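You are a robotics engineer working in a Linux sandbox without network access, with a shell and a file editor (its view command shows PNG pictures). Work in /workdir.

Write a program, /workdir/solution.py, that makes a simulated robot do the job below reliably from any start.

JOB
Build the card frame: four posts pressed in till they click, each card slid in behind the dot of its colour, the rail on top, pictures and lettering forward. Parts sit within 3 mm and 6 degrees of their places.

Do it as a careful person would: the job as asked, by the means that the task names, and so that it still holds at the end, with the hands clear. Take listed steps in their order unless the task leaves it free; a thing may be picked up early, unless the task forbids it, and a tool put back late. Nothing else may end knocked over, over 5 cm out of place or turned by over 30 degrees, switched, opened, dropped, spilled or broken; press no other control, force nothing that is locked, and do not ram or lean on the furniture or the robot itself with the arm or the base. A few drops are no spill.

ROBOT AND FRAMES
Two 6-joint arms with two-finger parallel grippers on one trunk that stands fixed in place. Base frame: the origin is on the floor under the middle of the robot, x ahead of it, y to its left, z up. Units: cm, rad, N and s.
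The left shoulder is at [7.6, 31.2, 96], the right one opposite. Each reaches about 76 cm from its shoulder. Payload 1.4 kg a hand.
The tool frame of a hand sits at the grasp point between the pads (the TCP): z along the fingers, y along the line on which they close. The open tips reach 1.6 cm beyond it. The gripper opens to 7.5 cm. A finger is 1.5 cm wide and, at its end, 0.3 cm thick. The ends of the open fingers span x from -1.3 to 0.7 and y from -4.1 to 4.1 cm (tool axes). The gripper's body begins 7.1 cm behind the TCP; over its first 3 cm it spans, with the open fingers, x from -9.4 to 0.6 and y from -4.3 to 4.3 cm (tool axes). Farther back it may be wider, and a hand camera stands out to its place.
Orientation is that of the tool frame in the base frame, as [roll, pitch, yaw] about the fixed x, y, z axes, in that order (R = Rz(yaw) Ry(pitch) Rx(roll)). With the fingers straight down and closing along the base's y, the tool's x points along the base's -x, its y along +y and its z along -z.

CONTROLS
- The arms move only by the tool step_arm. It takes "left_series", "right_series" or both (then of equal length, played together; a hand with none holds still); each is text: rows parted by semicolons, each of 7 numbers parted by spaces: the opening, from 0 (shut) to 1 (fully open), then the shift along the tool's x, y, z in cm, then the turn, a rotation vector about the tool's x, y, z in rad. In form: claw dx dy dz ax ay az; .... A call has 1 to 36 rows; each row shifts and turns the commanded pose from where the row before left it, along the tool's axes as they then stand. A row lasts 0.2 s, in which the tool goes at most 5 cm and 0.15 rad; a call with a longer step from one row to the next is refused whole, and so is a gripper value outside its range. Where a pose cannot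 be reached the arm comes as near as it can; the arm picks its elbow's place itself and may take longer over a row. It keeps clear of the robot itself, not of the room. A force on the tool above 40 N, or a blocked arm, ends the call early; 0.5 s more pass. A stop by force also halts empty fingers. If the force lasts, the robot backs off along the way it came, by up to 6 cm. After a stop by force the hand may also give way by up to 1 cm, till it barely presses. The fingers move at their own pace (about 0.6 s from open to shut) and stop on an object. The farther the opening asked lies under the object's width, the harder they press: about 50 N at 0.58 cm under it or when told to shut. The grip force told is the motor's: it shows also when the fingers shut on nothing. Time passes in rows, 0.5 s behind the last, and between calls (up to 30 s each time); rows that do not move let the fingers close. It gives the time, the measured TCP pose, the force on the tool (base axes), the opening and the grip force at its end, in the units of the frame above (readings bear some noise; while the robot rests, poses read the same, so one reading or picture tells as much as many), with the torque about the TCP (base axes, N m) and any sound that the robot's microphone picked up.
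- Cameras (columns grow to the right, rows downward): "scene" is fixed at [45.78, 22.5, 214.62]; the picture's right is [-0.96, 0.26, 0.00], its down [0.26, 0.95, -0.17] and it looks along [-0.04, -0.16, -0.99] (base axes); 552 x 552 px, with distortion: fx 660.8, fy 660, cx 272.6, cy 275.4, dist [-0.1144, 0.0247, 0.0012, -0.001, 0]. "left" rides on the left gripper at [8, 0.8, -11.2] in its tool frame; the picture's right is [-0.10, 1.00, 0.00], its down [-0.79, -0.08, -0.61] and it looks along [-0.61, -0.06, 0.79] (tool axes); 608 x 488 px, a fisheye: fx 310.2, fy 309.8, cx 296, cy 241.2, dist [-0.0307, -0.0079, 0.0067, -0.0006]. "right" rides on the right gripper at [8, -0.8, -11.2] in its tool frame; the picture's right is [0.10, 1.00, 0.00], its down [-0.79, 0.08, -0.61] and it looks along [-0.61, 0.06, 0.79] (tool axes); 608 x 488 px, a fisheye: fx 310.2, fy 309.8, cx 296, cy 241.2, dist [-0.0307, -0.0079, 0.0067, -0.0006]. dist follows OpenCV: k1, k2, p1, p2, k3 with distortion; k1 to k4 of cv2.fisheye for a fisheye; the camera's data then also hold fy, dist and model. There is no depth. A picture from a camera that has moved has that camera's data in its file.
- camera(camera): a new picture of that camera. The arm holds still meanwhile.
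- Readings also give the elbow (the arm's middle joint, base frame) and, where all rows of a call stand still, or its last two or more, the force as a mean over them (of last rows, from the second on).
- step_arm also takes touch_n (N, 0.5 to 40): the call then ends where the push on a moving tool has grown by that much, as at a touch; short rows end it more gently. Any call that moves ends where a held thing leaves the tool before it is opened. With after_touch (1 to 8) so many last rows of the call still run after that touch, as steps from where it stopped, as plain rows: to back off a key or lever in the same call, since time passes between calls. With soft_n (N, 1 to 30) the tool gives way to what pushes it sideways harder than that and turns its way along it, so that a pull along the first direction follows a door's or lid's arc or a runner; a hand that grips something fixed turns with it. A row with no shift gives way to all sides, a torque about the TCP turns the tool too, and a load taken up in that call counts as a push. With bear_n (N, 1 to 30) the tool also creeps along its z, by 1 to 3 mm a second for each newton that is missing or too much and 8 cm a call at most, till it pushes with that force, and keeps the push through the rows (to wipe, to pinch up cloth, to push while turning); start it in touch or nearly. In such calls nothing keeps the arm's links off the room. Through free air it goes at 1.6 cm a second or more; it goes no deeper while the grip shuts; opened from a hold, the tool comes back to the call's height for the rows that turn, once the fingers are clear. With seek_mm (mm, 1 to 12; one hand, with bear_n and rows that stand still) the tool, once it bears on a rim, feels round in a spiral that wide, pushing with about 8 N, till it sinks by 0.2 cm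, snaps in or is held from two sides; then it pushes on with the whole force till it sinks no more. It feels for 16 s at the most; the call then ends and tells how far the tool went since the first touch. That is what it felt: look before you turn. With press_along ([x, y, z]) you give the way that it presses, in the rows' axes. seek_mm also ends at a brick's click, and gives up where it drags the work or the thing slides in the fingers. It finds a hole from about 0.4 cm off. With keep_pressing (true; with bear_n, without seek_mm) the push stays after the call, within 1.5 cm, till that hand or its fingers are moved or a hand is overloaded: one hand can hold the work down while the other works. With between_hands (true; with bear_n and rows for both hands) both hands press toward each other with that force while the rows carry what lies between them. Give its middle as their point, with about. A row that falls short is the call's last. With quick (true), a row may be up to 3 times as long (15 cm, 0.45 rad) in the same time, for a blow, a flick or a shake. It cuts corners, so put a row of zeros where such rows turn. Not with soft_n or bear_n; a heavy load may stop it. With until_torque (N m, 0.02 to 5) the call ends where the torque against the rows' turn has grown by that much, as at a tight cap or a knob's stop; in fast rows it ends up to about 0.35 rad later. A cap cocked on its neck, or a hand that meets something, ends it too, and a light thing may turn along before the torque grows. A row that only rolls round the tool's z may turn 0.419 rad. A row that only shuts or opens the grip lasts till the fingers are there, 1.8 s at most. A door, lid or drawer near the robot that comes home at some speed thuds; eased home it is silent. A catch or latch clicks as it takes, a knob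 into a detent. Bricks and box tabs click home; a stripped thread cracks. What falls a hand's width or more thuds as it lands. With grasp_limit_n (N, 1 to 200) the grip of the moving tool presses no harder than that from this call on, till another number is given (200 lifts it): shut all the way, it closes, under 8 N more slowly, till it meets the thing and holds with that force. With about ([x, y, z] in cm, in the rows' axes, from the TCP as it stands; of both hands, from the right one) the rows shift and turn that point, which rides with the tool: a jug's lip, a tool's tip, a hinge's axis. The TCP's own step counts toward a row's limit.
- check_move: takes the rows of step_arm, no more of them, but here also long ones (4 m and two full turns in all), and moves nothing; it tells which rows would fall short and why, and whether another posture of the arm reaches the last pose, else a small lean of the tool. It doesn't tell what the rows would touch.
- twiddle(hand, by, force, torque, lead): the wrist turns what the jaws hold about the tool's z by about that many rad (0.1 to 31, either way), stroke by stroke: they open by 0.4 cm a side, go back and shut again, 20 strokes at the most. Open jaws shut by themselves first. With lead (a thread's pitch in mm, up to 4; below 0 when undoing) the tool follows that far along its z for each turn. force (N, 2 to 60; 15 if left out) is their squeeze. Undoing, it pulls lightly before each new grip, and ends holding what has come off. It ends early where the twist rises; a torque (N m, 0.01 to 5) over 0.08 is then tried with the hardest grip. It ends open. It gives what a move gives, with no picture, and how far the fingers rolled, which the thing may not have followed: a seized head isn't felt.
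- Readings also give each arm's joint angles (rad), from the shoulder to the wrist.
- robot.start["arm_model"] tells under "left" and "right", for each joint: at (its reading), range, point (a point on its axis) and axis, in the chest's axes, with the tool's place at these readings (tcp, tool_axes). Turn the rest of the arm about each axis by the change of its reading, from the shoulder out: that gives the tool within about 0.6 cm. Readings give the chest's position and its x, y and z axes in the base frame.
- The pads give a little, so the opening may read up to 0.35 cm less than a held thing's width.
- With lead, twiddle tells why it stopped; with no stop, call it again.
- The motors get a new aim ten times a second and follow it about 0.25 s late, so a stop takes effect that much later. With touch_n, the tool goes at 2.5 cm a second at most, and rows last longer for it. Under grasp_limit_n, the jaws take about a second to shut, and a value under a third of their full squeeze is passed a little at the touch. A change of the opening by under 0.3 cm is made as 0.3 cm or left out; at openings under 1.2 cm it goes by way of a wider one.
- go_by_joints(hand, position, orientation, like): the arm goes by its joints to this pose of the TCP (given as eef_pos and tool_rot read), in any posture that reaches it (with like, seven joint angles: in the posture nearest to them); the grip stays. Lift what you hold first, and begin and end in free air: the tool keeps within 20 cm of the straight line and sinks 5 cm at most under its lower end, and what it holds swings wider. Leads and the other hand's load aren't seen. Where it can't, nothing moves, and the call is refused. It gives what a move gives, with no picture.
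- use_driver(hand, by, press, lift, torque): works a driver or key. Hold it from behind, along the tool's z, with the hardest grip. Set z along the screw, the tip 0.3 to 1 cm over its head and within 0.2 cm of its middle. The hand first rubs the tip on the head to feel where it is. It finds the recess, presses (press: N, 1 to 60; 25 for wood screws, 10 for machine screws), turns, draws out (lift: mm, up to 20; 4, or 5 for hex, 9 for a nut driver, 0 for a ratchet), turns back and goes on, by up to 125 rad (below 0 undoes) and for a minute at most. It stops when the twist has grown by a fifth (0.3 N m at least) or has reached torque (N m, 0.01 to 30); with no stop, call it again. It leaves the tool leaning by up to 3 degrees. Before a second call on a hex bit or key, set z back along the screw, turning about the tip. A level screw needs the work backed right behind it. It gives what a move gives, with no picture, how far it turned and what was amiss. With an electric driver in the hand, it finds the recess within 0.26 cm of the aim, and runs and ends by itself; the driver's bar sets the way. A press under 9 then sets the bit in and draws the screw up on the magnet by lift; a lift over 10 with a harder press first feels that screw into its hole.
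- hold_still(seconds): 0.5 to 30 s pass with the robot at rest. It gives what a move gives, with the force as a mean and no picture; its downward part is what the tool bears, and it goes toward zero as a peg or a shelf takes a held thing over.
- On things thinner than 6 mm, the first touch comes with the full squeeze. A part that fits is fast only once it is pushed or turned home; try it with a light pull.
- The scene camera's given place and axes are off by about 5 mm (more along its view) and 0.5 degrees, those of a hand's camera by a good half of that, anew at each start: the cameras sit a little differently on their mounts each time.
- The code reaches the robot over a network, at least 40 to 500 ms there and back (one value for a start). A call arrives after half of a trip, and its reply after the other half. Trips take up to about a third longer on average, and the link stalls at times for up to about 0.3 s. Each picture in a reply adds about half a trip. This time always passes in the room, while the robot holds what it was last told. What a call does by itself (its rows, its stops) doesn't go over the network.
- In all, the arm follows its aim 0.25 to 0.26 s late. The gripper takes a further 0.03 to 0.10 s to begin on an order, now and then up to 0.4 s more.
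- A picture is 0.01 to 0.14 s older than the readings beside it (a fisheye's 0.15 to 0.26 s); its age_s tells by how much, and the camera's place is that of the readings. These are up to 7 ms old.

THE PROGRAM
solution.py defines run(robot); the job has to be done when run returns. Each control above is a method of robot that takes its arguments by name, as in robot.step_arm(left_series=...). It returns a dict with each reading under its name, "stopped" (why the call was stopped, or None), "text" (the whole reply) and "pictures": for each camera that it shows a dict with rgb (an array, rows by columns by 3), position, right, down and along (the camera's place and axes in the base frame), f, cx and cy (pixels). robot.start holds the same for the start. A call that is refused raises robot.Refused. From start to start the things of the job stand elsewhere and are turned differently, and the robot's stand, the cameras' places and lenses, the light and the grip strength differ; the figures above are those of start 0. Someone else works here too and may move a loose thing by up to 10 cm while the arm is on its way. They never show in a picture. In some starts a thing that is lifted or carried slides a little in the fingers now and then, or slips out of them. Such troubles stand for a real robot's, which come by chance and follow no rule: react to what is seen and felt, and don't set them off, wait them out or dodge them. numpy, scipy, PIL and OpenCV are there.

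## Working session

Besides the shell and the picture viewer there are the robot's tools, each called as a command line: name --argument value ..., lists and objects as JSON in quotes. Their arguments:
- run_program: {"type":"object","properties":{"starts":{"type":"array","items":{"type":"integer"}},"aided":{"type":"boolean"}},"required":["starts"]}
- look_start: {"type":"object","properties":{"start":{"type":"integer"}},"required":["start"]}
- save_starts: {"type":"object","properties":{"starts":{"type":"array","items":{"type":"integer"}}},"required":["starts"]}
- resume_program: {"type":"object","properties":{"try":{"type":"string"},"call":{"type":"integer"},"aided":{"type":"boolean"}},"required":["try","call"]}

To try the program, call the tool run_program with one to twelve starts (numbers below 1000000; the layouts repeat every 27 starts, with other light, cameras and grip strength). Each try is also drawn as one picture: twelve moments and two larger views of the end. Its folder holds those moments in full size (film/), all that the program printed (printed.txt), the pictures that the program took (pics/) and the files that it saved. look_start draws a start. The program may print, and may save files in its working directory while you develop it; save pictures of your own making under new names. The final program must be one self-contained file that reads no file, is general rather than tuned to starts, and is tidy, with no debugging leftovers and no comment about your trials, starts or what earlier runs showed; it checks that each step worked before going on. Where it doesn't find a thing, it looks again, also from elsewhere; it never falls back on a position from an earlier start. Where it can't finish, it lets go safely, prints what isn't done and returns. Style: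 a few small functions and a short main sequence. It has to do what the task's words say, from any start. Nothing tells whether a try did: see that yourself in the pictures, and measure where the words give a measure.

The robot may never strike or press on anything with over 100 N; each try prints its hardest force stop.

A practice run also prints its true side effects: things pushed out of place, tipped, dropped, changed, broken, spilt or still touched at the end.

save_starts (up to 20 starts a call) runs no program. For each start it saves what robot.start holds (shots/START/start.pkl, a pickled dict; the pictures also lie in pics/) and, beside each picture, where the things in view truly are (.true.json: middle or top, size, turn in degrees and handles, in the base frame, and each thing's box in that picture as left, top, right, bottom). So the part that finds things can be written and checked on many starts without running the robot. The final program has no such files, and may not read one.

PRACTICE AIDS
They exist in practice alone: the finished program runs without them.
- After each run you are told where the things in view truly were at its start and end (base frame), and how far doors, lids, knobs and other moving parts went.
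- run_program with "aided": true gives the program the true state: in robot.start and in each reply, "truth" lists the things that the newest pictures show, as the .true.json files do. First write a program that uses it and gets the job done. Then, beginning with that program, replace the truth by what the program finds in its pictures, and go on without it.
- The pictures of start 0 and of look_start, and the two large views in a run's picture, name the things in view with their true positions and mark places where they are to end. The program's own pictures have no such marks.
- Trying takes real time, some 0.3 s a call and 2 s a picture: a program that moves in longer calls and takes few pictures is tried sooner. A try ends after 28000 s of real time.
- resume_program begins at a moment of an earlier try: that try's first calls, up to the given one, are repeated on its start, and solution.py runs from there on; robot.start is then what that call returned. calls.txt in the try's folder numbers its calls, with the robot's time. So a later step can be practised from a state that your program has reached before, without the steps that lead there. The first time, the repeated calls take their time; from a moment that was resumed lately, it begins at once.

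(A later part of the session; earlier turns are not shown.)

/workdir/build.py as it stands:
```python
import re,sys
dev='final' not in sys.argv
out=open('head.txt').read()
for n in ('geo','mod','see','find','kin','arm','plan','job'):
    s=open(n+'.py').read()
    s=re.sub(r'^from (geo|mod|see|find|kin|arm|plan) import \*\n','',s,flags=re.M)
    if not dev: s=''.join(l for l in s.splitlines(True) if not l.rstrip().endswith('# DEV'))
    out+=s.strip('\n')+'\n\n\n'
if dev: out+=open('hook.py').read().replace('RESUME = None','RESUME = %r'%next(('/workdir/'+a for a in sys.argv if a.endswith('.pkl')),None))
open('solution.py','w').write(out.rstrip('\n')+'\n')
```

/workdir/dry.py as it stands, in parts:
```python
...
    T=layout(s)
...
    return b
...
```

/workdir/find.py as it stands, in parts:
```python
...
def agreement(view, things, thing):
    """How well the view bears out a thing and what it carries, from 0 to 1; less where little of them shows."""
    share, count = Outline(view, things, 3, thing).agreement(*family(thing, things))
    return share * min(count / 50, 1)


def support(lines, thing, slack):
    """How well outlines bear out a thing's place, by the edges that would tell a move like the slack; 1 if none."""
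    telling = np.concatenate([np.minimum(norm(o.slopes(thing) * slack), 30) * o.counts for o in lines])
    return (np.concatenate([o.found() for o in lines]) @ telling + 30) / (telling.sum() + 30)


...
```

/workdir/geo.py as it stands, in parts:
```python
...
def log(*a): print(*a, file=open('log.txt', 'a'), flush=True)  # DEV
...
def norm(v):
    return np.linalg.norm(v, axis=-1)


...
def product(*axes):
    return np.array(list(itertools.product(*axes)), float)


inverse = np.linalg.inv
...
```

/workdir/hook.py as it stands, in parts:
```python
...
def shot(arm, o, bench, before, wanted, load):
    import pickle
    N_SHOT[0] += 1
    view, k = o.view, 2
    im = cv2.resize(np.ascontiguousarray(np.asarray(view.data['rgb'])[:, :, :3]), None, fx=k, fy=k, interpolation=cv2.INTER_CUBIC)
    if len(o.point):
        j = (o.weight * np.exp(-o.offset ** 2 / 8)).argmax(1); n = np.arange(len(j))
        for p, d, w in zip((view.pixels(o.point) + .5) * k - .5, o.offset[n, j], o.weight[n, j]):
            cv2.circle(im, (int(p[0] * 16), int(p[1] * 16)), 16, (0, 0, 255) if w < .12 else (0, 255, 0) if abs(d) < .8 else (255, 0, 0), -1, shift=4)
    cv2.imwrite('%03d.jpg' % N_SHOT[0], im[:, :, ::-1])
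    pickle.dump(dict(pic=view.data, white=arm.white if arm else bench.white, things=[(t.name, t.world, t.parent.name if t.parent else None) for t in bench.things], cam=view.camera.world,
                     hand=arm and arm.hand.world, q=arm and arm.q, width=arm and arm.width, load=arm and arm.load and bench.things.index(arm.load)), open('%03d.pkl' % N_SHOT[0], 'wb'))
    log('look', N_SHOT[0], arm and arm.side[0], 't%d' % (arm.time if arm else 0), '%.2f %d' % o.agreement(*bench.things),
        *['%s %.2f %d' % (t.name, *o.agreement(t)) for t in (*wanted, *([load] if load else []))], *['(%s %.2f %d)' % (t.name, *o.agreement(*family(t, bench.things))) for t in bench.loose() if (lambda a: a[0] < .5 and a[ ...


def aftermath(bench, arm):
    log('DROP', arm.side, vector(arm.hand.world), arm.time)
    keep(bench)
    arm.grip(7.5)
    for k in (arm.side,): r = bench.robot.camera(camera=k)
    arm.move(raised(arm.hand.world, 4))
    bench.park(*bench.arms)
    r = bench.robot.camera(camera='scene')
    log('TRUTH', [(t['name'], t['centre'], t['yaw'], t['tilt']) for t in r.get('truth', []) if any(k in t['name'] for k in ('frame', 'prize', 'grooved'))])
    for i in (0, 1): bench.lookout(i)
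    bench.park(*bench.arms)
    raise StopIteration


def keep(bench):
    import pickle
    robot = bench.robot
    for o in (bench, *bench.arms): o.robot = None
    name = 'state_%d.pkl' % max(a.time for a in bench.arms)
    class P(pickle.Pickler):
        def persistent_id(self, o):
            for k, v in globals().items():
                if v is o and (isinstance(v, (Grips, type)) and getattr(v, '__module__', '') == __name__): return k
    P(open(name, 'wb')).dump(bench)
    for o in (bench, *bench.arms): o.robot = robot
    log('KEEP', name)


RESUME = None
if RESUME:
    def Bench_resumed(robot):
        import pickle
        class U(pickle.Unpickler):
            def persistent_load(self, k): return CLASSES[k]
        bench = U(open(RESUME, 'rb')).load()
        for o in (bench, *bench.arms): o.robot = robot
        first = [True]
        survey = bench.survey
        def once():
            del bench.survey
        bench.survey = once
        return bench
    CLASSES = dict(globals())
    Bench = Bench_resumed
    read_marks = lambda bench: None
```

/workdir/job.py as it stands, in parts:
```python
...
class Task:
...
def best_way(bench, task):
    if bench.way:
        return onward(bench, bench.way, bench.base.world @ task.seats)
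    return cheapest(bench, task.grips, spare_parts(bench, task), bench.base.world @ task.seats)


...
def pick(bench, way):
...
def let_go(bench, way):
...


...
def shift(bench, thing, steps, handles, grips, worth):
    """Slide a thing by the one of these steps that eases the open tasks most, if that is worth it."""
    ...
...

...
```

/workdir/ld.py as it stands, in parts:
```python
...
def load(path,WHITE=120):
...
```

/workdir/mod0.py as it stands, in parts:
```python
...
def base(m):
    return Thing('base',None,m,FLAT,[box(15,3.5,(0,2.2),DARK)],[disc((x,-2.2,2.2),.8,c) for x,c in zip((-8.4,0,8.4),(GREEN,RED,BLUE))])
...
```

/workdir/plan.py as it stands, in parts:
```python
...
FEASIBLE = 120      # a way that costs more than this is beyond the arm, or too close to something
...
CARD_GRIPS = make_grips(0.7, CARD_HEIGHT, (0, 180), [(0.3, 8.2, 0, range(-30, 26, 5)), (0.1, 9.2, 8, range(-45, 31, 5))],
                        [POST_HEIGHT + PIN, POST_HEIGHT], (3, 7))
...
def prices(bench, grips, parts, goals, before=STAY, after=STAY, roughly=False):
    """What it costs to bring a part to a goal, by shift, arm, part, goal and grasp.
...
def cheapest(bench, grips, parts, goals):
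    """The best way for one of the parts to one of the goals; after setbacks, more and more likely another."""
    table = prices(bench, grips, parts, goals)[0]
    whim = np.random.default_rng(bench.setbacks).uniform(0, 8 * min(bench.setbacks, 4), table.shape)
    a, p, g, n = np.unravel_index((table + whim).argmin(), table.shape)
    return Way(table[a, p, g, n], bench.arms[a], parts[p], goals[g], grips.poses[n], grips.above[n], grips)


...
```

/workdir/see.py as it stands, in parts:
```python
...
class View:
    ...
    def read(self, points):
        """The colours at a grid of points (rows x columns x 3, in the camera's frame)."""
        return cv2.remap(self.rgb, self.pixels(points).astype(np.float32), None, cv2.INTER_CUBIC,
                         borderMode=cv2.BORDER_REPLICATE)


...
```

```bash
    bench.way = way.arm.load = None
    way.arm.grip(way.grips.width + PLAY)
    way.arm.move(raised(way.arm.hand.world, way.above))


def settle(bench, arm, thing):
    """See where a thing that was just let go has come to stand."""
    thing.slack = on_table(thing, 0.8, 3)
    bench.look(arm, thing)
    thing.slack = on_table(thing)


def put_down(bench, goal):
    """Set the load on the table. If the goal has it on an edge, it topples and has to be found again."""
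    way = bench.way
    arm, part = way.arm, way.part
    bench.travel(arm, raised(goal, 2.5) @ inverse(part.local))
    bench.look(arm)
    arm.hover(raised(goal, 1.2) @ inverse(part.local), 1)
    arm.hover(raised(goal, 0.6) @ inverse(part.local), 0.7)
    if abs(goal[2, :3]).max() < 0.95:
        arm.sink(0.4)
        lose(part)
        bench.way = arm.load = None
        arm.grip(arm.width + 1.2)
        arm.move(arm.hand.world @ pose((0, 0, -4)), 0.7)
        raise Setback(f"the {part.name} had to be rolled over")
    arm.sink(1.4)
    log("down", vector(part.world), arm.force)  # DEV
    part.parent, part.local = None, resting(part, part.world)
    let_go(bench, way)
    settle(bench, arm, part)


def thread(bench, arm, carrier, seat, rims):
    """Bring the load over its seat and lower it, again and again if it meets a rim, till it has entered."""
    part = arm.load

    def goal(x, y, height):
        return carrier.world @ pose((x, y, height)) @ seat @ inverse(part.local)

    def feet():
        """Where the ends of the part's foot are, from where they belong."""
        ends = np.array([(part.low[0] + 0.85, 0, part.low[2]), (part.high[0] - 0.85, 0, part.low[2])])
        return moved(inverse(carrier.world) @ part.world, ends) - moved(seat, ends)

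    bench.travel(arm, goal(0, 0, rims[0] + 2))
    bench.watch(arm)
    bench.look(arm, carrier)
    log("in hand", vector(inverse(part.local)))  # DEV
    arm.hover(goal(0, 0, rims[0] + 0.9), 1)
    for attempt in range(16):
        aside = 0.05 * np.sqrt(max(attempt - 2, 0)) * np.array([np.cos(2.4 * attempt), np.sin(2.4 * attempt)])
        for _ in range(3):
            arm.hover(goal(*aside, rims[0] + 0.45), 0.6)
            log("hover", aside, feet().ravel())  # DEV
            if norm(feet()[:, :2] - aside).max() < 0.12:
                break
        for rim in rims:
            arm.sink(feet()[:, 2].max() - rim + 0.7)
            log("sunk", feet().ravel(), arm.force)  # DEV
            if feet()[:, 2].max() > rim - 0.25:
                break
        bench.look(arm, carrier)
        log("seen", feet().ravel(), vector(inverse(part.local)))  # DEV
        if feet()[:, 2].max() < rims[-1] - 0.25 and norm(feet()[:, :2]).max() < 0.3:
            return
        arm.move(raised(arm.hand.world, rims[0] + 0.4 - feet()[:, 2].min()), 1)
    raise Setback(f"the {part.name} does not go in")


def push_home(arm, goal, grips):
    """Lower the load to its goal and press it down, harder and harder till it clicks."""
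    try:
        arm.move(goal @ inverse(arm.load.local), 1.5, touch_n=18)
        q = arm.aim(goal @ inverse(arm.load.local))
        for force in grips.forces:
            arm.press(q, force, moved(arm.load.local, (0, 0, arm.load.low[2])))
            log("press", force, twist(goal, arm.load.world), arm.force)  # DEV
            if arm.clicked:
                break
        arm.press(q, 0, np.zeros(3))
    except Setback:
        if not arm.clicked:
            raise
    if grips.clicks and not arm.clicked:
        raise Setback(f"the {arm.load.name} does not click")


def insert(bench, carrier, seat, grips):
    """Put the load in a seat of the carrier; the fingers stay on it."""
    arm, part = bench.way.arm, bench.way.part
    part.seats = part.seats[:1] + [(carrier, seat)]
    thread(bench, arm, carrier, seat, grips.rims)
    push_home(arm, carrier.world @ seat, grips)
    part.parent, part.local, part.slack = carrier, seat, SEATED


def put_back(bench):
    """Return the load to where it was taken from."""
    way = bench.way
    carrier, seat = way.part.seats[0]
    if carrier is None:
        return put_down(bench, seat)
    rims = way.grips.rims if carrier is bench.base else [carrier.high[2] - seat[2, 3] - way.part.low[2]]
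    insert(bench, carrier, seat, way.grips._replace(rims=rims, forces=(3,), clicks=False))
    let_go(bench, way)


# ---------------------------------------------------------------- making room


def drag(bench, thing, move, handles, grips):
    """Slide a thing over the table by a part that stands in it."""
    way = min((cheapest(bench, grips, [h], [move @ h.world]) for h in handles), key=lambda w: w.price)
    arm, goal = way.arm, move @ thing.world
    log("DRAG", thing.name, vector(thing.world), vector(goal), way.price, arm.side, vector(way.grasp))  # DEV
    take_hold(bench, way)
    grasp = inverse(thing.world) @ arm.hand.world
    arm.move(goal @ grasp, 0.8)
    log("lag", arm.order - arm.q, arm.force, twist(goal @ grasp, arm.hand.world))  # DEV
    arm.drive([arm.order + arm.aim(goal @ grasp) - arm.q], 0.5)
    thing.world = resting(thing, arm.hand.world @ inverse(grasp))
    arm.drive([arm.aim(thing.world @ grasp) + arm.sag], 0.5)
    thing.world = resting(thing, arm.hand.world @ inverse(grasp))
    log("dragged", vector(thing.world))  # DEV
    let_go(bench, way)
    settle(bench, arm, thing)
    log("stands", vector(thing.world))  # DEV


def parking(bench):
    """Shifts that take the rail to bare table on the left."""
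    rail = bench.rail
    bare = bare_table(bench.lookout(LOOKOUTS[2]))
    bare |= rail.distance(np.dstack([GRID, np.full(bare.shape, TABLE)])) < 4
    turns = [a + b for a in (0, 180) for b in range(-30, 31, 10)]
    steps = product(bench.edge + np.arange(1, 16, 1.5), np.arange(20, 70, 2.5), turns) - (*rail.world[:2, 3], 0)
    moves = sliding(rail, steps)
    points = moved(moves, footprint(rail))
    cells = np.clip((points[..., :2] - GRID[0, 0]) / CELL, 0, np.array(bare.shape) - 1).astype(int)
    return moves[bare[cells[..., 0], cells[..., 1]].all(1) & (points[..., 0].min(1) > bench.edge)
                 & (gaps(rail, moves, [t for t in bench.loose() if t is not rail]) > 2.5)]


def set_rail_aside(bench, frame):
    """Lay the rail where it can be brought onto a frame at `frame` from; tipped towards upright, if it is not."""
    rail, moves = bench.rail, parking(bench)
    up = np.round(rail.world[2, :3])
    roll = np.degrees(np.arctan2(up[1], up[2]))
    top = pose(rail.middle + up * (abs(up) @ rail.half), (-roll, 0, 0)) @ pose((0, 0, -rail.high[2]))
    grips = RAIL_GRIPS._replace(poses=top @ RAIL_GRIPS.poses)
    tipped, upright = lowered(rail, rail.world @ pose(turn=[(-62 * np.sign(roll), 0, 0), (-roll, 0, 0)]))
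    log("spots", len(moves), roll)  # DEV
    if not len(moves):
        raise Setback("there is no room to set the rail aside")
    later = least(prices(bench, RAIL_GRIPS, [rail], frame @ bench.stages[-1][0].seats,
                         moves @ upright @ inverse(rail.world), roughly=True)) + 0.2 * moves[:, 1] @ rail.world[:, 3]
    now = least(prices(bench, grips, [rail], [tipped], after=moves, roughly=True))
    ways = [(cheapest(bench, grips, [rail], [moves[n] @ tipped]), later[n]) for n in np.argsort(now + later)[:30]]
    way = min(ways, key=lambda pair: pair[0].price + pair[1])[0]
    log("ASIDE", vector(way.goal), way.price, vector(way.grasp))  # DEV
    pick(bench, way)
    put_down(bench, way.goal)


def shift(bench, thing, steps, handles, grips, worth):
    """Slide a thing by the one of these steps that eases the open tasks most, if that is worth it."""
    others, steps = [t for t in bench.loose() if t is not thing], np.vstack([(0, 0, 0), steps])
    fixed = [t for t in others if not (thing is bench.base and t is bench.rail and t in bench.may_move)]
    steps = steps[passable(thing, steps, fixed, bench.edge - 2.5)]
    moves = sliding(thing, steps)
    handling = np.min([least(prices(bench, grips, [h], [h.world], after=moves)) + 3 * norm(h.local[:2, 3]) for h in handles], 0)
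    price = toil(bench, thing, moves) + (worth + 0.3 * handling + 0.5 * norm(steps * (1, 1, 0.2))) * steps.any(1)
    free = np.where(passable(thing, steps, others, bench.edge - 2.5), price, np.inf)
    log("shift", thing.name, price[0], price.min(), steps[price.argmin()], free.min(), steps[free.argmin()])  # DEV
    if free.min() > price.min() + 30:
        set_rail_aside(bench, moves[price.argmin()] @ thing.world)
        bench.may_move.remove(bench.rail)
        return shift(bench, thing, steps[1:], handles, grips, worth)
    if free.argmin():
        drag(bench, thing, moves[free.argmin()], handles, grips)
    return free.argmin() > 0


def bring_in_reach(bench, stage):
    """Draw the base, and if need be the card holder a little, to where the arms can do the tasks."""
    def hardest():
        return max(best_way(bench, task).price for task in stage)

    if bench.rail.world[2, 2] < 0.7:
        set_rail_aside(bench, bench.base.world)
    handles = [p for p in bench.posts if p in bench.placed()]
    if handles and hardest() > 15:
        steps = product(np.arange(-18, 1, 1.5), np.arange(-9, 10, 1.5), range(-24, 25, 8))
        shift(bench, bench.base, steps, handles, HANDLE_GRIPS, 5)
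    handles = [c for c in bench.cards if c.parent is bench.card_holder]
    if stage[0].grips is CARD_GRIPS and handles and bench.card_holder in bench.may_move and hardest() > 40:
        if shift(bench, bench.card_holder, product(range(-4, 1), (-1, 0, 1), range(-18, 19, 6)), handles, CARD_GRIPS, 30):
            bench.may_move.remove(bench.card_holder)


# ---------------------------------------------------------------- the job


def check_seat(bench, arm, task):
    """See that the part that was just let go sits all the way down."""
    part, seat, task.part = task.part, task.part.local, None
    part.slack = (0.05, 0.05, 0.3, 0.5, 0.5, 0.5)
    bench.look(arm, part)
    log("placed", vector(inverse(seat) @ part.local))  # DEV
    if abs(moved(inverse(seat) @ part.local, part.skin()) - part.skin())[:, 2].max() > 0.3:
        raise Setback(f"{task.name} does not sit right")
    part.local, part.slack, task.part = seat, SEATED, part


def fit_next(bench, stage):
    """Put the part that is easiest now in its place; the first post goes near the middle, as the base's handle."""
    keep(bench)  # DEV
    if bench.way:
        tasks = [t for t in stage if bench.way.part in t.parts and best_way(bench, t).price < FEASIBLE]
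        if not tasks or bench.setbacks > 2:
            return put_back(bench)
        stage = tasks
    else:
        bring_in_reach(bench, stage)
    keep(bench)  # DEV
    ways = [(best_way(bench, task), task) for task in stage]
    way, task = min(ways, key=lambda pair: pair[0].price + 4 * abs(pair[1].seats[0][0, 3]) * (not bench.placed()))
    seat = inverse(bench.base.world) @ way.goal
    log("TASK", task.name, round(seat[0, 3], 1), way.arm.side, way.price, vector(way.grasp), "t", way.arm.time)  # DEV
    if not bench.way:
        pick(bench, way)
    insert(bench, bench.base, seat, task.grips)
    task.part = way.part
    let_go(bench, way)
    if not task.grips.clicks:
        check_seat(bench, way.arm, task)
    bench.setbacks = 0


def withdraw(bench):
    """After a setback: note what the hands still hold, and lift them clear."""
    for arm in bench.arms:
        if arm.slipped():
            log("DROP", arm.load.name, arm.side, vector(arm.hand.world), arm.time)  # DEV
            lose(arm.load)
            bench.way = arm.load = None
        if not arm.load and arm.opening < 2:
            arm.grip(arm.width + PLAY)
        ups = raised(arm.hand.world, np.arange(16.0))
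        free = clearance(ups, outline_of(arm), [t for t in bench.things if t is not arm.load]) > 1.5
        height = (free | (joints(arm.shoulder, raised(ups, 1))[1] < 2)).argmax()
        arm.move(ups[max(height, 4 * (not arm.load and arm.hand.world[2, 3] < TABLE + 15))], 1.5)


def build(bench):
    """Carry on with the job from whatever state things are in, look the frame over, and take the hands away."""
    withdraw(bench)
    take_stock(bench)
    while bench.open_stages():
        fit_next(bench, bench.open_stages()[0])
    for spot in LOOKOUTS[:2]:
        bench.lookout(spot, *bench.placed())
    bench.park(*bench.arms)


def give_up(bench):
    """Put down what is held, take the hands away, and tell what is not done."""
    for step in (withdraw, lambda b: b.way and put_back(b), lambda b: b.way and let_go(b, b.way), withdraw, lambda b: b.park(*b.arms)):
        try:
            step(bench)
        except Setback as trouble:
            print("While leaving:", trouble)
    left = [task.name for stage in bench.open_stages() for task in stage]
    print("Not done:", ", ".join(left) or ("the last look at the frame" if bench.stages else "the whole frame"))


def run(robot):
    bench = Bench(robot)
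    for _ in range(25):
        try:
            return build(bench)
        except Setback as trouble:
            print("Setback:", trouble)
            log("SETBACK", trouble)  # DEV
            keep(bench)  # DEV
            bench.setbacks += 1
            if bench.setbacks > 7:
                break
    give_up(bench)
E
cat > dry.py <<'E'
import json,sys,types,time,pickle
import job as J, plan as P, find as F, geo
from job import *
out=[]
for m in (J,P,F): m.log=lambda *a:None
J.keep=lambda b:None
def layout(s):
    T={}
    for c in('scene','left','right'):
        for t in json.load(open('shots/%d/pics/000_%s.true.json'%(s,c)))['things']:
            if t['name'] in('frame base','frame rail','card holder','post holder'): T[t['name']]=t
    return T
def bench(s,jitter=0):
    b=Bench.__new__(Bench); b.lay_out()
    b.arms=[types.SimpleNamespace(shoulder=np.array((6,y,96.)),side=n,load=None,time=0) for y,n in((30,'L'),(-30,'R'))]
    T=layout(s)
    for t,n in zip(b.things,('frame base','frame rail','post holder','card holder')):
        t.local=pose((*T[n]['centre'][:2],75),(0,0,T[n]['yaw']))
    return b
def hold_(b,w):
    if w.price>FEASIBLE: out.append('!!')
def pick_(b,w): hold_(b,w); b.way=w
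def put_(b,g):
    w=b.way; out.append('park(%d %d %d:%d)'%(*g[:2,3],vector(g)[5],w.price)); w.part.local=g; b.way=None
def drag_(b,thing,move,handles,grips):
    w=min((cheapest(b,grips,[h],[move@h.world]) for h in handles),key=lambda w:w.price); hold_(b,w)
    thing.local=move@thing.local; out.append('%s(%d %d %d:%d)'%(thing.name[0].upper(),*thing.local[:2,3],vector(move)[5],w.price))
def ins_(b,c,seat,g):
    w=b.way; w.part.parent,w.part.local=c,seat
    out.append('%s%d'%(w.arm.side,w.price)+('/%d'%round(np.degrees(np.arcsin(w.grasp[2,0]))*-1) if g is not POST_GRIPS else ''))
def let_(b,w): b.way=None
J.pick,J.put_down,J.drag,J.insert,J.let_go=pick_,put_,drag_,ins_,let_
J.check_seat=lambda *a:None
Bench.lookout=lambda *a:None
if __name__=='__main__':
    order=[int(c) for c in sys.argv[1]]
    for s in map(int,sys.argv[2:]) if sys.argv[2:] else range(27):
        t0=time.time(); b=bench(s); out.clear()
        plan_stages(b,[b.cards[i] for i in order],'abc')
        if b.base.world[1,0]>0: plan_stages(b,[b.cards[i] for i in order[::-1]],'abc')
        J.bare_table=lambda v:(GRID[...,0]<b.edge+21)&(GRID[...,0]>b.edge-1)
        while b.open_stages():
            n=len(b.open_stages()); fit_next(b,b.open_stages()[0])
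            if len(b.open_stages())<n: out.append('|')
        print(s,' '.join(out),'%.0fs'%(time.time()-t0),flush=True)
E
(python3 dry.py 210 0 1 2 3 4 5 6 7 8 9 10 11 12 13 > v/d1.txt 2>&1 & python3 dry.py 210 14 15 16 17 18 19 20 21 22 23 24 25 26 > v/d2.txt 2>&1; wait; cat v/d1.txt v/d2.txt)
```

```text
0 L6 park(43 45 -66:0) B(39 -1 -8:7) L0 L1 L11 | B(39 -3 0:0) R1/20 R1/20 R8/25 | L0/20 | 9s
1 L0 L0 L0 L4 | park(37 52 72:0) B(33 1 0:0) R0/15 R0/20 R5/25 | L0/15 | 8s
2 L0 L0 L1 L12 | park(43 52 -62:0) B(33 4 0:0) R0/20 R1/20 R17/30 | L0/15 | 9s
3 L0 L0 L3 L9 | park(44 57 115:0) B(38 7 8:0) C(48 -17 -12:0) R2/20 R6/25 !! R255/30 | L0/15 | 9s
4 L1 L0 B(40 -1 -8:0) L1 L10 | B(40 -6 0:0) R0/20 R0/20 R4/25 | R0/15 | 4s
5 L8 park(45 42 58:0) B(37 0 8:8) L0 L0 L6 | R1/15 R1/20 R8/25 | L0/15 | 9s
6 L7 park(47 42 111:0) B(39 0 0:7) L0 L0 L10 | B(39 -5 0:0) R0/20 R1/20 R6/20 | L2/20 | 10s
Traceback (most recent call last):
  File "/workdir/dry.py", line 38, in <module>
    t0=time.time(); b=bench(s); out.clear()
                      ~~~~~^^^
  File "/workdir/dry.py", line 18, in bench
    t.local=pose((*T[n]['centre'][:2],75),(0,0,T[n]['yaw']))
                   ~^^^
KeyError: 'post holder'
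14 L4 park(48 47 -57:0) B(42 -3 8:5) L0 L4 L17 | R1/20 R2/20 R35/30 | L3/20 | 11s
15 L9 park(49 42 -62:0) B(39 -6 -8:7) L0 L5 L27 | B(39 -8 0:0) C(43 -31 -18:0) R2/15 R3/15 R3/20 | L4/25 | 11s
16 L3 park(47 52 -62:0) B(38 -3 -8:3) L0 L3 L13 | C(45 -26 12:1) R2/20 R2/20 R4/20 | L0/20 | 10s
17 R6 park(41 40 -58:0) B(37 -2 -24:0) L0 L0 L3 | R0/15 R1/15 R6/25 | L0/20 | 10s
18 L0 L0 L3 L13 | park(41 47 62:0) B(35 -2 0:0) R0/15 R0/20 R3/25 | L0/15 | 8s
19 L7 park(49 47 -66:0) B(42 -5 0:7) L0 L9 L23 | C(47 -30 -18:1) R2/20 R2/20 R8/25 | L5/25 | 11s
Traceback (most recent call last):
  File "/workdir/dry.py", line 38, in <module>
    t0=time.time(); b=bench(s); out.clear()
                      ~~~~~^^^
  File "/workdir/dry.py", line 18, in bench
    t.local=pose((*T[n]['centre'][:2],75),(0,0,T[n]['yaw']))
                   ~^^^
KeyError: 'post holder'
```

```bash
cd /workdir && python3 - <<'E'
def sub(f,a,b,n=1):
    s=open(f).read(); assert a in s,(f,a); open(f,'w').write(s.replace(a,b) if n==0 else s.replace(a,b,n))
sub('dry.py','''    return T
''','''    c=T['frame base']['centre']
    T.setdefault('post holder',dict(centre=[c[0]-4,c[1]+28],yaw=-85))
    return T
''')
sub('job.py','''    handles = [c for c in bench.cards if c.parent is bench.card_holder]
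    if stage[0].grips is CARD_GRIPS and handles and bench.card_holder in bench.may_move and hardest() > 40:
        if shift(bench, bench.card_holder, product(range(-4, 1), (-1, 0, 1), range(-18, 19, 6)), handles, CARD_GRIPS, 30):
            bench.may_move.remove(bench.card_holder)
''','''    handles = [c for c in bench.cards if c.parent is bench.card_holder]
    if stage[0].grips is CARD_GRIPS and handles:
        if bench.card_holder in bench.may_move and hardest() > 60:
            steps = product(range(-4, 1), range(-3, 4), range(-18, 19, 6))
            if shift(bench, bench.card_holder, steps[norm(steps[:, :2]) <= 4], handles, CARD_GRIPS, 30):
                bench.may_move.remove(bench.card_holder)
        relay(bench, stage)
''')
sub('job.py','''def bring_in_reach(bench, stage):''','''def relay(bench, stage):
    """If neither arm reaches both a card and its bay, have one stand it in a free bay from where the other can."""
    for task, other in itertools.permutations(stage, 2):
        card, stop = task.parts[0], bench.base.world @ other.seats
        if card.parent is bench.card_holder and best_way(bench, task).price > 0.7 * FEASIBLE:
            way = cheapest(bench, CARD_GRIPS, [card], stop)
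            rest = prices(bench, CARD_GRIPS, [card], bench.base.world @ task.seats, stop @ inverse(card.world))
            if max(way.price, rest.min()) < 0.5 * FEASIBLE:
                log("RELAY", way.price, rest.min())  # DEV
                pick(bench, way)
                insert(bench, bench.base, other.seats[0], CARD_GRIPS)
                return let_go(bench, way)


def bring_in_reach(bench, stage):''')
E
cat > dr.sh <<'E'
(python3 dry.py $1 0 1 2 3 4 5 6 7 8 9 10 11 12 13 > v/d1.txt 2>&1 & python3 dry.py $1 14 15 16 17 18 19 20 21 22 23 24 25 26 > v/d2.txt 2>&1; wait; cat v/d1.txt v/d2.txt)
E
sh dr.sh 210
```

```text
0 L6 park(43 45 -66:0) B(39 -1 -8:7) L0 L1 L11 | B(39 -3 0:0) R1/20 R1/20 R8/25 | L0/20 | 10s
1 L0 L0 L0 L4 | park(37 52 72:0) B(33 1 0:0) R0/15 R0/20 R5/25 | L0/15 | 8s
2 L0 L0 L1 L12 | park(43 52 -62:0) B(33 4 0:0) R0/20 R1/20 R17/30 | L0/15 | 9s
3 L0 L0 L3 L9 | park(44 57 115:0) B(38 7 8:0) C(48 -17 -12:0) R6/25 L0/20 R2/20 R6/25 | L0/15 | 8s
4 L1 L0 B(40 -1 -8:0) L1 L10 | B(40 -6 0:0) R0/20 R0/20 R4/25 | R0/15 | 4s
5 L8 park(45 42 58:0) B(37 0 8:8) L0 L0 L6 | R1/15 R1/20 R8/25 | L0/15 | 9s
6 L7 park(47 42 111:0) B(39 0 0:7) L0 L0 L10 | B(39 -5 0:0) R0/20 R1/20 R6/20 | L2/20 | 10s
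7 R1 L0 R13 R20 | R9/0 R11/0 R13/-5 | R0/15 | 4s
8 L0 park(41 47 54:0) B(33 2 0:0) L0 L0 L0 | R0/15 R0/20 R5/25 | L0/15 | 9s
9 L13 park(50 45 -72:2) B(42 -4 -8:14) L0 L6 L20 | C(51 -28 -18:2) R2/20 R3/20 R76/30 | L4/20 | 12s
10 L0 L0 L0 L6 | park(42 55 56:0) B(34 2 0:0) R0/15 R0/20 R6/25 | L0/15 | 8s
11 R3 R7 B(47 -16 0:0) R16 R19 | R7/25 R8/25 R18/-15 | R52/15 | 6s
12 L3 park(48 50 117:0) B(38 -2 -8:3) L0 L1 L12 | R0/20 R1/20 R9/25 | L0/20 | 9s
13 L7 L1 B(41 -5 -8:1) L5 L18 | R1/15 R1/20 R8/25 | R0/15 | 5s
14 L4 park(48 47 -57:0) B(42 -3 8:5) L0 L4 L17 | R1/20 R2/20 R35/30 | L3/20 | 12s
15 L9 park(49 42 -62:0) B(39 -6 -8:7) L0 L5 L27 | B(39 -8 0:0) C(46 -30 -18:1) R1/20 R3/15 R5/20 | L4/25 | 12s
16 L3 park(47 52 -62:0) B(38 -3 -8:3) L0 L3 L13 | C(45 -25 18:0) R2/20 R2/20 R4/20 | L0/20 | 10s
17 R6 park(41 40 -58:0) B(37 -2 -24:0) L0 L0 L3 | R0/15 R1/15 R6/25 | L0/20 | 9s
18 L0 L0 L3 L13 | park(41 47 62:0) B(35 -2 0:0) R0/15 R0/20 R3/25 | L0/15 | 8s
19 L7 park(49 47 -66:0) B(42 -5 0:7) L0 L9 L23 | C(47 -30 -18:1) R2/20 R2/20 R8/25 | L5/25 | 11s
20 L7 L3 B(42 -8 24:2) L13 R24 | R3/20 R3/15 R13/20 | R5/5 | 5s
21 R0 L0 R12 R20 | R1/20 R1/20 R2/15 | R0/15 | 4s
22 L3 L0 B(43 -7 -8:5) L9 L21 | R2/20 R3/15 R10/25 | R0/15 | 5s
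23 L13 park(51 47 53:0) B(43 -1 8:13) L0 L4 L16 | B(43 -1 8:0) C(48 -25 -12:1) R7/25 L3/25 R4/20 R6/25 | L3/20 | 11s
24 R2 L2 R14 R22 | R2/15 R4/15 R5/20 | R0/15 | 4s
25 L6 park(50 45 -69:0) B(38 -1 -8:7) L0 L1 L12 | R2/20 R2/20 R6/25 | L0/15 | 10s
26 L15 park(43 37 66:1) B(38 -14 -15:4) L0 R19 B(38 -11 0:0) R29 | B(38 -14 0:0) R3/15 R4/10 R55/5 | L9/30 | 13s
```

```bash
cd /workdir && python3 - <<'E'
s=open('hook.py').read()
i=s.index('def aftermath'); j=s.index('def keep'); s=s[:i]+s[j:]
i=s.index('RESUME = None')
s=s[:i]+'''RESUME = None
CLASSES = dict(globals())
real_run = run


class Spy:
    def __init__(self, robot): self.r, self.n = robot, 0
    def __getattr__(self, k): return getattr(self.r, k)
    def camera(self, camera):
        r = self.r.camera(camera=camera)
        if camera == 'scene':
            self.n += 1
            if self.n > 1 or RESUME: log('TRUTH', [(t['name'].split()[-1][:4], *t['centre'], t['yaw'], t['tilt']) for t in r.get('truth', []) if t['name'].split()[0] in ('frame', 'prize', 'grooved', 'card', 'post') and 'holder' in t['name'] or t['name'] in ('frame base', 'frame rail', 'prize card', 'grooved post')])
        return r


def run(robot):
    return real_run(Spy(robot))


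if RESUME:
    def Bench(robot):
        import pickle
        class U(pickle.Unpickler):
            def persistent_load(self, k): return CLASSES[k]
        bench = U(open(RESUME, 'rb')).load()
        for o in (bench, *bench.arms): o.robot = robot
        return bench
'''
s=s.replace("for k, v in globals().items():","for k, v in CLASSES.items():")
s=s.replace("*['%s %.2f %d' % (t.name, *o.agreement(t)) for t in (*wanted, *([load] if load else []))]","*['%s %.2f %d s%.2f' % (t.name, *o.agreement(t), support([o], t, (1, 1, 1, 0, 0, 0))) for t in (*wanted, *([load] if load else []))]")
open('hook.py','w').write(s)
E
python3 build.py && python3 -c "import solution"
```

```text
(no output)
```

run_program --starts '[5,6,0,3,7,9]' --aided true

```text
start 5: the program ran to its end; ended at 718 s after 389 calls; force stops 0; side effects: none; picture: runs/023_start5/film.png
truly, at the start (base frame, cm): frame base middle [52.2, -3.5, 76.1], turned -98.0 degrees; prize card middle [50.7, -28.6, 81.1], turned -83.0 degrees; prize card middle [44.4, -26.9, 81.1], turned -83.0 degrees; prize card middle [38.8, -30.0, 81.1], turned -83.0 degrees; frame rail middle [36.8, -3.8, 75.8], turned -92.0 degrees; grooved post middle [42.2, 25.0, 82.4], turned -78.0 degrees; grooved post middle [52.0, 27.1, 82.4], turned -78.0 degrees; grooved post middle [43.3, 19.5, 82.4], turned -78.0 degrees; grooved post middle [53.1, 21.6, 82.4], turned -78.0 degrees; card holder middle [44.6, -28.1, 76.3], turned -83.0 degrees; block battery middle [63.5, -18.5, 75.8], turned -90.0 degrees; plastic drawer tag middle [62.0, -28.0, 75.3], turned -90.0 degrees; battery tester test button middle [67.7, -9.0, 77.8], slid to -0.0 (shut 0.0, open 0.3); post holder middle [47.7, 23.3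, 76.1], turned -78.0 degrees; block battery middle [68.5, -18.5, 75.8], turned -90.0 degrees; tag printer clear button middle [67.4, -28.2, 78.8], slid to -0.0 (shut 0.0, open 0.3)
truly, at the end (base frame, cm): frame base middle [40.1, -5.8, 76.1], turned -97.0 degrees; prize card middle [41.2, 2.5, 82.3], turned -97.0 degrees; prize card middle [40.1, -5.8, 82.3], turned -97.0 degrees; prize card middle [39.0, -14.1, 82.3], turned -97.0 degrees; frame rail middle [40.1, -5.8, 88.5], turned -97.0 degrees; grooved post middle [38.5, -18.3, 82.5], turned -97.0 degrees; grooved post middle [39.6, -10.0, 82.5], turned -97.0 degrees; grooved post middle [41.7, 6.7, 82.5], turned -97.0 degrees; grooved post middle [40.6, -1.7, 82.5], turned -97.0 degrees; card holder middle [44.6, -28.1, 76.3], turned -83.0 degrees; post holder middle [47.6, 23.3, 76.1], turned -78.0 degrees
truly, parts that move: battery tester test button slides from 0 (shut) to 3 (open) mm: -0 at the start, -0 to -0 on the way, -0 at the end; tag printer clear button slides from 0 (shut) to 3 (open) mm: -0 at the start, -0 to -0 on the way, -0 at the end; tag printer m button slides from 0 (shut) to 3 (open) mm: -0 at the start, -0 to -0 on the way, -0 at the end; card scanner scan button slides from 0 (shut) to 3 (open) mm: -0 at the start, -0 to -0 on the way, -0 at the end; paint mixer run button slides from 0 (shut) to 3 (open) mm: -0 at the start, -0 to -0 on the way, -0 at the end; tag printer o button slides from 0 (shut) to 3 (open) mm: -0 at the start, -0 to -0 on the way, -0 at the end; tag printer print button slides from 0 (shut) to 3 (open) mm: -0 at the start, -0 to -0 on the way, -0 at the end
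Setback: the left arm was stopped (stopped in row 7 (left hand): the held thing left the tool; the commanded pose is now the measured one)
Setback: the base is not where it was
Setback: the left arm was stopped (stopped in row 7 (left hand): the held thing left the tool; the commanded pose is now the measured one)

start 6: the program ran to its end; ended at 582 s after 352 calls; force stops 0; side effects: none; picture: runs/023_start6/film.png
truly, at the start (base frame, cm): frame base middle [52.5, -2.4, 76.1], turned -93.0 degrees; prize card middle [53.8, -32.7, 81.1], turned -97.0 degrees; prize card middle [48.2, -29.6, 81.1], turned -97.0 degrees; prize card middle [41.9, -31.3, 81.1], turned -97.0 degrees; frame rail middle [37.7, -6.5, 75.8], turned -89.0 degrees; grooved post middle [42.0, 24.9, 82.4], turned -100.0 degrees; grooved post middle [51.8, 23.1, 82.4], turned -100.0 degrees; grooved post middle [41.0, 19.4, 82.4], turned -100.0 degrees; grooved post middle [50.8, 17.6, 82.4], turned -100.0 degrees; card holder middle [48.0, -30.8, 76.3], turned -97.0 degrees; block battery middle [63.5, -18.5, 75.8], turned -90.0 degrees; plastic drawer tag middle [62.0, -28.0, 75.3], turned -90.0 degrees; post holder middle [46.4, 21.2, 76.1], turned -100.0 degrees; battery tester test button middle [67.7, -9.0, 77.8], slid to -0.0 (shut 0.0, open 0.3); tag printer clear button middle [67.4, -28.2, 78.8], slid to -0.0 (shut 0.0, open 0.3); block battery middle [68.5, -18.5, 75.8], turned -90.0 degrees
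truly, at the end (base frame, cm): frame base middle [38.8, -2.7, 76.1], turned -87.0 degrees; prize card middle [38.5, 5.6, 82.3], turned -88.0 degrees; prize card middle [38.8, -2.8, 82.3], turned -87.0 degrees; prize card middle [39.2, -11.1, 82.3], turned -87.0 degrees; frame rail middle [38.9, -2.7, 88.5], turned -87.0 degrees; grooved post middle [39.0, -6.9, 82.5], turned 92.0 degrees; grooved post middle [39.4, -15.3, 82.5], turned 92.0 degrees; grooved post middle [38.6, 1.5, 82.5], turned -87.0 degrees; grooved post middle [38.3, 9.8, 82.5], turned -87.0 degrees; card holder middle [48.0, -30.8, 76.3], turned -97.0 degrees; post holder middle [46.4, 21.2, 76.1], turned -100.0 degrees
truly, parts that move: battery tester test button slides from 0 (shut) to 3 (open) mm: -0 at the start, -0 to -0 on the way, -0 at the end; tag printer clear button slides from 0 (shut) to 3 (open) mm: -0 at the start, -0 to -0 on the way, -0 at the end; paint mixer run button slides from 0 (shut) to 3 (open) mm: -0 at the start, -0 to -0 on the way, -0 at the end; tag printer print button slides from 0 (shut) to 3 (open) mm: -0 at the start, -0 to -0 on the way, -0 at the end; tag printer r button slides from 0 (shut) to 3 (open) mm: -0 at the start, -0 to -0 on the way, -0 at the end; tag printer o button slides from 0 (shut) to 3 (open) mm: -0 at the start, -0 to -0 on the way, -0 at the end; tag printer s button slides from 0 (shut) to 3 (open) mm: -0 at the start, -0 to -0 on the way, -0 at the end

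start 0: the program ran to its end; ended at 654 s after 348 calls; force stops 0; side effects: none; picture: runs/023_start0/film.png
truly, at the start (base frame, cm): frame base middle [52.6, -1.5, 76.1], turned 96.0 degrees; prize card middle [52.3, -27.3, 81.1], turned -87.0 degrees; prize card middle [46.2, -25.2, 81.1], turned -87.0 degrees; prize card middle [40.3, -27.9, 81.1], turned -87.0 degrees; frame rail middle [38.9, -1.0, 75.8], turned -87.0 degrees; grooved post middle [43.0, 25.7, 82.4], turned -97.0 degrees; grooved post middle [53.0, 24.6, 82.4], turned -97.0 degrees; grooved post middle [42.4, 20.2, 82.4], turned -97.0 degrees; grooved post middle [52.3, 19.0, 82.4], turned -97.0 degrees; card holder middle [46.3, -26.4, 76.3], turned -87.0 degrees; block battery middle [63.5, -18.5, 75.8], turned -90.0 degrees; plastic drawer tag middle [62.0, -28.0, 75.3], turned -90.0 degrees; battery tester test button middle [67.7, -9.0, 77.8], slid to -0.0 (shut 0.0, open 0.3); post holder middle [47.7, 22.4, 76.1], turned -97.0 degrees; block battery middle [68.5, -18.5, 75.8], turned -90.0 degrees; tag printer clear button middle [67.4, -28.2, 78.8], slid to -0.0 (shut 0.0, open 0.3)
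truly, at the end (base frame, cm): frame base middle [39.4, -3.1, 76.1], turned 90.0 degrees; prize card middle [39.3, -11.4, 82.3], turned 90.0 degrees; prize card middle [39.4, -3.0, 82.3], turned 89.0 degrees; prize card middle [39.5, 5.3, 82.3], turned 90.0 degrees; frame rail middle [39.4, -11.6, 88.5], turned 90.0 degrees; grooved post middle [39.5, 9.5, 82.5], turned -90.0 degrees; grooved post middle [39.3, -15.7, 82.5], turned -90.0 degrees; grooved post middle [39.4, 1.1, 82.5], turned -90.0 degrees; grooved post middle [39.3, -7.3, 82.5], turned -90.0 degrees; card holder middle [46.3, -26.4, 76.3], turned -87.0 degrees; post holder middle [47.6, 22.4, 76.1], turned -97.0 degrees
truly, parts that move: battery tester test button slides from 0 (shut) to 3 (open) mm: -0 at the start, -0 to -0 on the way, -0 at the end; tag printer clear button slides from 0 (shut) to 3 (open) mm: -0 at the start, -0 to -0 on the way, -0 at the end; paint mixer run button slides from 0 (shut) to 3 (open) mm: -0 at the start, -0 to -0 on the way, -0 at the end; mixer cup turns from 0 (shut) to 360 (open) degrees: 0 at the start, 0 to 0 on the way, 0 at the end; tag printer m button slides from 0 (shut) to 3 (open) mm: -0 at the start, -0 to -0 on the way, -0 at the end; tag printer print button slides from 0 (shut) to 3 (open) mm: -0 at the start, -0 to -0 on the way, -0 at the end; tag printer o button slides from 0 (shut) to 3 (open) mm: -0 at the start, -0 to -0 on the way, -0 at the end

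start 3: the program ran to its end; ended at 3537 s after 868 calls; force stops 0; side effects: frame base on the floor; frame post on the floor; frame post on the floor; frame post on the floor; frame post on the floor; frame card red on the floor; picture: runs/023_start3/film.png
truly, at the start (base frame, cm): frame base middle [50.0, 7.1, 76.1], turned -95.0 degrees; prize card middle [56.9, -17.6, 81.1], turned -93.0 degrees; prize card middle [51.0, -14.8, 81.1], turned -93.0 degrees; prize card middle [44.9, -16.8, 81.1], turned -93.0 degrees; frame rail middle [38.7, 8.4, 75.8], turned -85.0 degrees; grooved post middle [39.9, 36.9, 82.4], turned -83.0 degrees; grooved post middle [49.8, 38.1, 82.4], turned -83.0 degrees; grooved post middle [40.6, 31.3, 82.4], turned -83.0 degrees; grooved post middle [50.5, 32.5, 82.4], turned -83.0 degrees; post holder middle [45.2, 34.7, 76.1], turned -83.0 degrees; card holder middle [51.0, -16.0, 76.3], turned -93.0 degrees; quarter coin middle [64.3, -42.0, 75.5], turned -174.0 degrees; quarter coin middle [64.3, -38.4, 75.5], turned 4.0 degrees; nickel coin middle [64.3, -45.6, 75.5], turned -3.0 degrees; plastic drawer tag middle [62.0, -26.0, 75.3], turned -90.0 degrees; coin dish middle [66.5, -42.0, 75.7], turned -90.0 degrees
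truly, at the end (base frame, cm): frame base middle [14.6, 42.5, 3.7], turned 110.0 degrees; prize card middle [58.9, 10.9, 75.3], turned 5.0 degrees; prize card middle [27.6, 12.3, 0.3], turned -94.0 degrees; prize card middle [43.4, -16.6, 81.1], turned -108.0 degrees; frame rail middle [42.9, 60.8, 75.8], turned 75.0 degrees; grooved post middle [13.2, 28.5, 2.2], turned 110.0 degrees; post holder middle [45.5, 38.8, 76.1], turned -110.0 degrees
truly, parts that move: battery tester test button slides from 0 (shut) to 3 (open) mm: -0 at the start, -0 to -0 on the way, -0 at the end; tag printer clear button slides from 0 (shut) to 3 (open) mm: -0 at the start, -0 to -0 on the way, -0 at the end; tag printer m button slides from 0 (shut) to 3 (open) mm: -0 at the start, -0 to -0 on the way, -0 at the end; paint mixer run button slides from 0 (shut) to 3 (open) mm: -0 at the start, -0 to -0 on the way, -0 at the end; mixer cup turns from 0 (shut) to 360 (open) degrees: 0 at the start, 0 to 0 on the way, 0 at the end; tag printer o button slides from 0 (shut) to 3 (open) mm: -0 at the start, -0 to -0 on the way, -0 at the end; tag printer r button slides from 0 (shut) to 3 (open) mm: -0 at the start, -0 to -0 on the way, -0 at the end; tag printer print button slides from 0 (shut) to 3 (open) mm: -0 at the start, -0 to -0 on the way, -0 at the end
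Setback: the card is not where it was
Setback: the card is not where it was
Setback: the base is not where it was
Setback: the base is not where it was
Setback: the base is not where it was
Setback: cannot find the base
Setback: cannot find the base
Setback: cannot find the base
While leaving: the card does not go in
Not done: the green card, the red card, the blue card, the rail

start 7: the program ran to its end; ended at 474 s after 289 calls; force stops 0; side effects: none; picture: runs/023_start7/film.png
truly, at the start (base frame, cm): frame base middle [41.9, -14.2, 76.1], turned -81.0 degrees; prize card middle [42.9, -38.9, 81.1], turned -80.0 degrees; prize card middle [36.6, -37.6, 81.1], turned -80.0 degrees; prize card middle [31.1, -41.0, 81.1], turned -80.0 degrees; frame rail middle [30.3, -11.1, 75.8], turned -97.0 degrees; grooved post middle [36.4, 13.5, 82.4], turned -89.0 degrees; grooved post middle [46.4, 13.6, 82.4], turned -89.0 degrees; grooved post middle [36.5, 7.9, 82.4], turned -89.0 degrees; grooved post middle [46.5, 8.0, 82.4], turned -89.0 degrees; card holder middle [36.8, -38.7, 76.3], turned -80.0 degrees; block battery middle [53.5, -28.5, 75.8], turned -90.0 degrees; battery tester test button middle [57.7, -19.0, 77.8], slid to -0.0 (shut 0.0, open 0.3); colored pencil middle [59.0, -3.6, 83.3], turned 0.0 degrees; colored pencil middle [61.5, -7.9, 83.3], turned 0.0 degrees; plastic drawer tag middle [52.0, -38.0, 75.3], turned -90.0 degrees; block battery middle [58.5, -28.5, 75.8], turned -90.0 degrees
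truly, at the end (base frame, cm): frame base middle [41.9, -14.2, 76.1], turned -81.0 degrees; prize card middle [40.6, -5.8, 82.3], turned -81.0 degrees; prize card middle [41.9, -14.1, 82.3], turned -81.0 degrees; prize card middle [43.2, -22.6, 82.3], turned -80.0 degrees; frame rail middle [41.9, -14.3, 88.5], turned -81.0 degrees; grooved post middle [39.9, -1.8, 82.5], turned -81.0 degrees; grooved post middle [43.9, -26.6, 82.5], turned -81.0 degrees; grooved post middle [41.2, -10.1, 82.5], turned -81.0 degrees; grooved post middle [42.5, -18.4, 82.5], turned -80.0 degrees; card holder middle [36.8, -38.7, 76.3], turned -80.0 degrees; plastic drawer tag middle [52.0, -46.0, 75.3], turned -90.0 degrees; plastic drawer tag middle [52.0, -38.0, 75.3], turned -90.0 degrees; tag printer print button middle [57.4, -49.8, 78.8], slid to -0.0 (shut 0.0, open 0.3); tag printer clear button middle [57.4, -38.2, 78.8], slid to -0.0 (shut 0.0, open 0.3); transfer coaster middle [56.5, 43.0, 76.0], turned -3.0 degrees; quarter coin middle [54.3, -58.4, 75.5], turned 4.0 degrees
truly, parts that move: battery tester test button slides from 0 (shut) to 3 (open) mm: -0 at the start, -0 to -0 on the way, -0 at the end; tag printer print button slides from 0 (shut) to 3 (open) mm: -0 at the start, -0 to -0 on the way, -0 at the end; tag printer clear button slides from 0 (shut) to 3 (open) mm: -0 at the start, -0 to -0 on the way, -0 at the end; tag printer t button slides from 0 (shut) to 3 (open) mm: -0 at the start, -0 to -0 on the way, -0 at the end; tag printer m button slides from 0 (shut) to 3 (open) mm: -0 at the start, -0 to -0 on the way, -0 at the end; tag printer o button slides from 0 (shut) to 3 (open) mm: -0 at the start, -0 to -0 on the way, -0 at the end
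Setback: the rail is not where it was

start 9: the program ran to its end; ended at 626 s after 351 calls; force stops 0; side effects: none; picture: runs/023_start9/film.png
truly, at the start (base frame, cm): frame base middle [56.4, -2.5, 76.1], turned -85.0 degrees; prize card middle [60.1, -27.5, 81.1], turned -85.0 degrees; prize card middle [53.9, -25.6, 81.1], turned -85.0 degrees; prize card middle [48.1, -28.5, 81.1], turned -85.0 degrees; frame rail middle [45.7, -3.1, 75.8], turned -102.0 degrees; grooved post middle [43.9, 25.3, 82.4], turned -95.0 degrees; grooved post middle [53.9, 24.4, 82.4], turned -95.0 degrees; grooved post middle [43.4, 19.7, 82.4], turned -95.0 degrees; grooved post middle [53.3, 18.8, 82.4], turned -95.0 degrees; card holder middle [54.0, -26.8, 76.3], turned -85.0 degrees; post holder middle [48.6, 22.0, 76.1], turned -95.0 degrees; block battery middle [68.5, -18.5, 75.8], turned -90.0 degrees
truly, at the end (base frame, cm): frame base middle [43.6, -2.7, 76.1], turned -93.0 degrees; prize card middle [58.3, -30.5, 81.1], turned -102.0 degrees; prize card middle [43.6, -2.7, 82.3], turned -93.0 degrees; prize card middle [43.2, -11.0, 82.3], turned -92.0 degrees; frame rail middle [48.2, 44.3, 75.8], turned 68.0 degrees; grooved post middle [44.1, 9.9, 82.5], turned 87.0 degrees; grooved post middle [43.0, -15.3, 82.5], turned -93.0 degrees; grooved post middle [43.8, 1.5, 82.5], turned -92.0 degrees; grooved post middle [43.4, -6.9, 82.5], turned -92.0 degrees; card holder middle [52.6, -28.2, 76.3], turned -102.0 degrees; post holder middle [48.6, 22.0, 76.1], turned -95.0 degrees
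truly, parts that move: battery tester test button slides from 0 (shut) to 3 (open) mm: -0 at the start, -0 to -0 on the way, -0 at the end; paint mixer run button slides from 0 (shut) to 3 (open) mm: -0 at the start, -0 to -0 on the way, -0 at the end; tag printer clear button slides from 0 (shut) to 3 (open) mm: -0 at the start, -0 to -0 on the way, -0 at the end; tag printer print button slides from 0 (shut) to 3 (open) mm: -0 at the start, -0 to -0 on the way, -0 at the end; tag printer m button slides from 0 (shut) to 3 (open) mm: -0 at the start, -0 to -0 on the way, -0 at the end; tag printer o button slides from 0 (shut) to 3 (open) mm: -0 at the start, -0 to -0 on the way, -0 at the end
Setback: the card or its place is out of reach
Setback: the card or its place is out of reach
Setback: the card or its place is out of reach
Setback: the card or its place is out of reach
Setback: the card or its place is out of reach
Setback: the card or its place is out of reach
Setback: the card or its place is out of reach
Setback: the card or its place is out of reach
Not done: the green card, the rail
```

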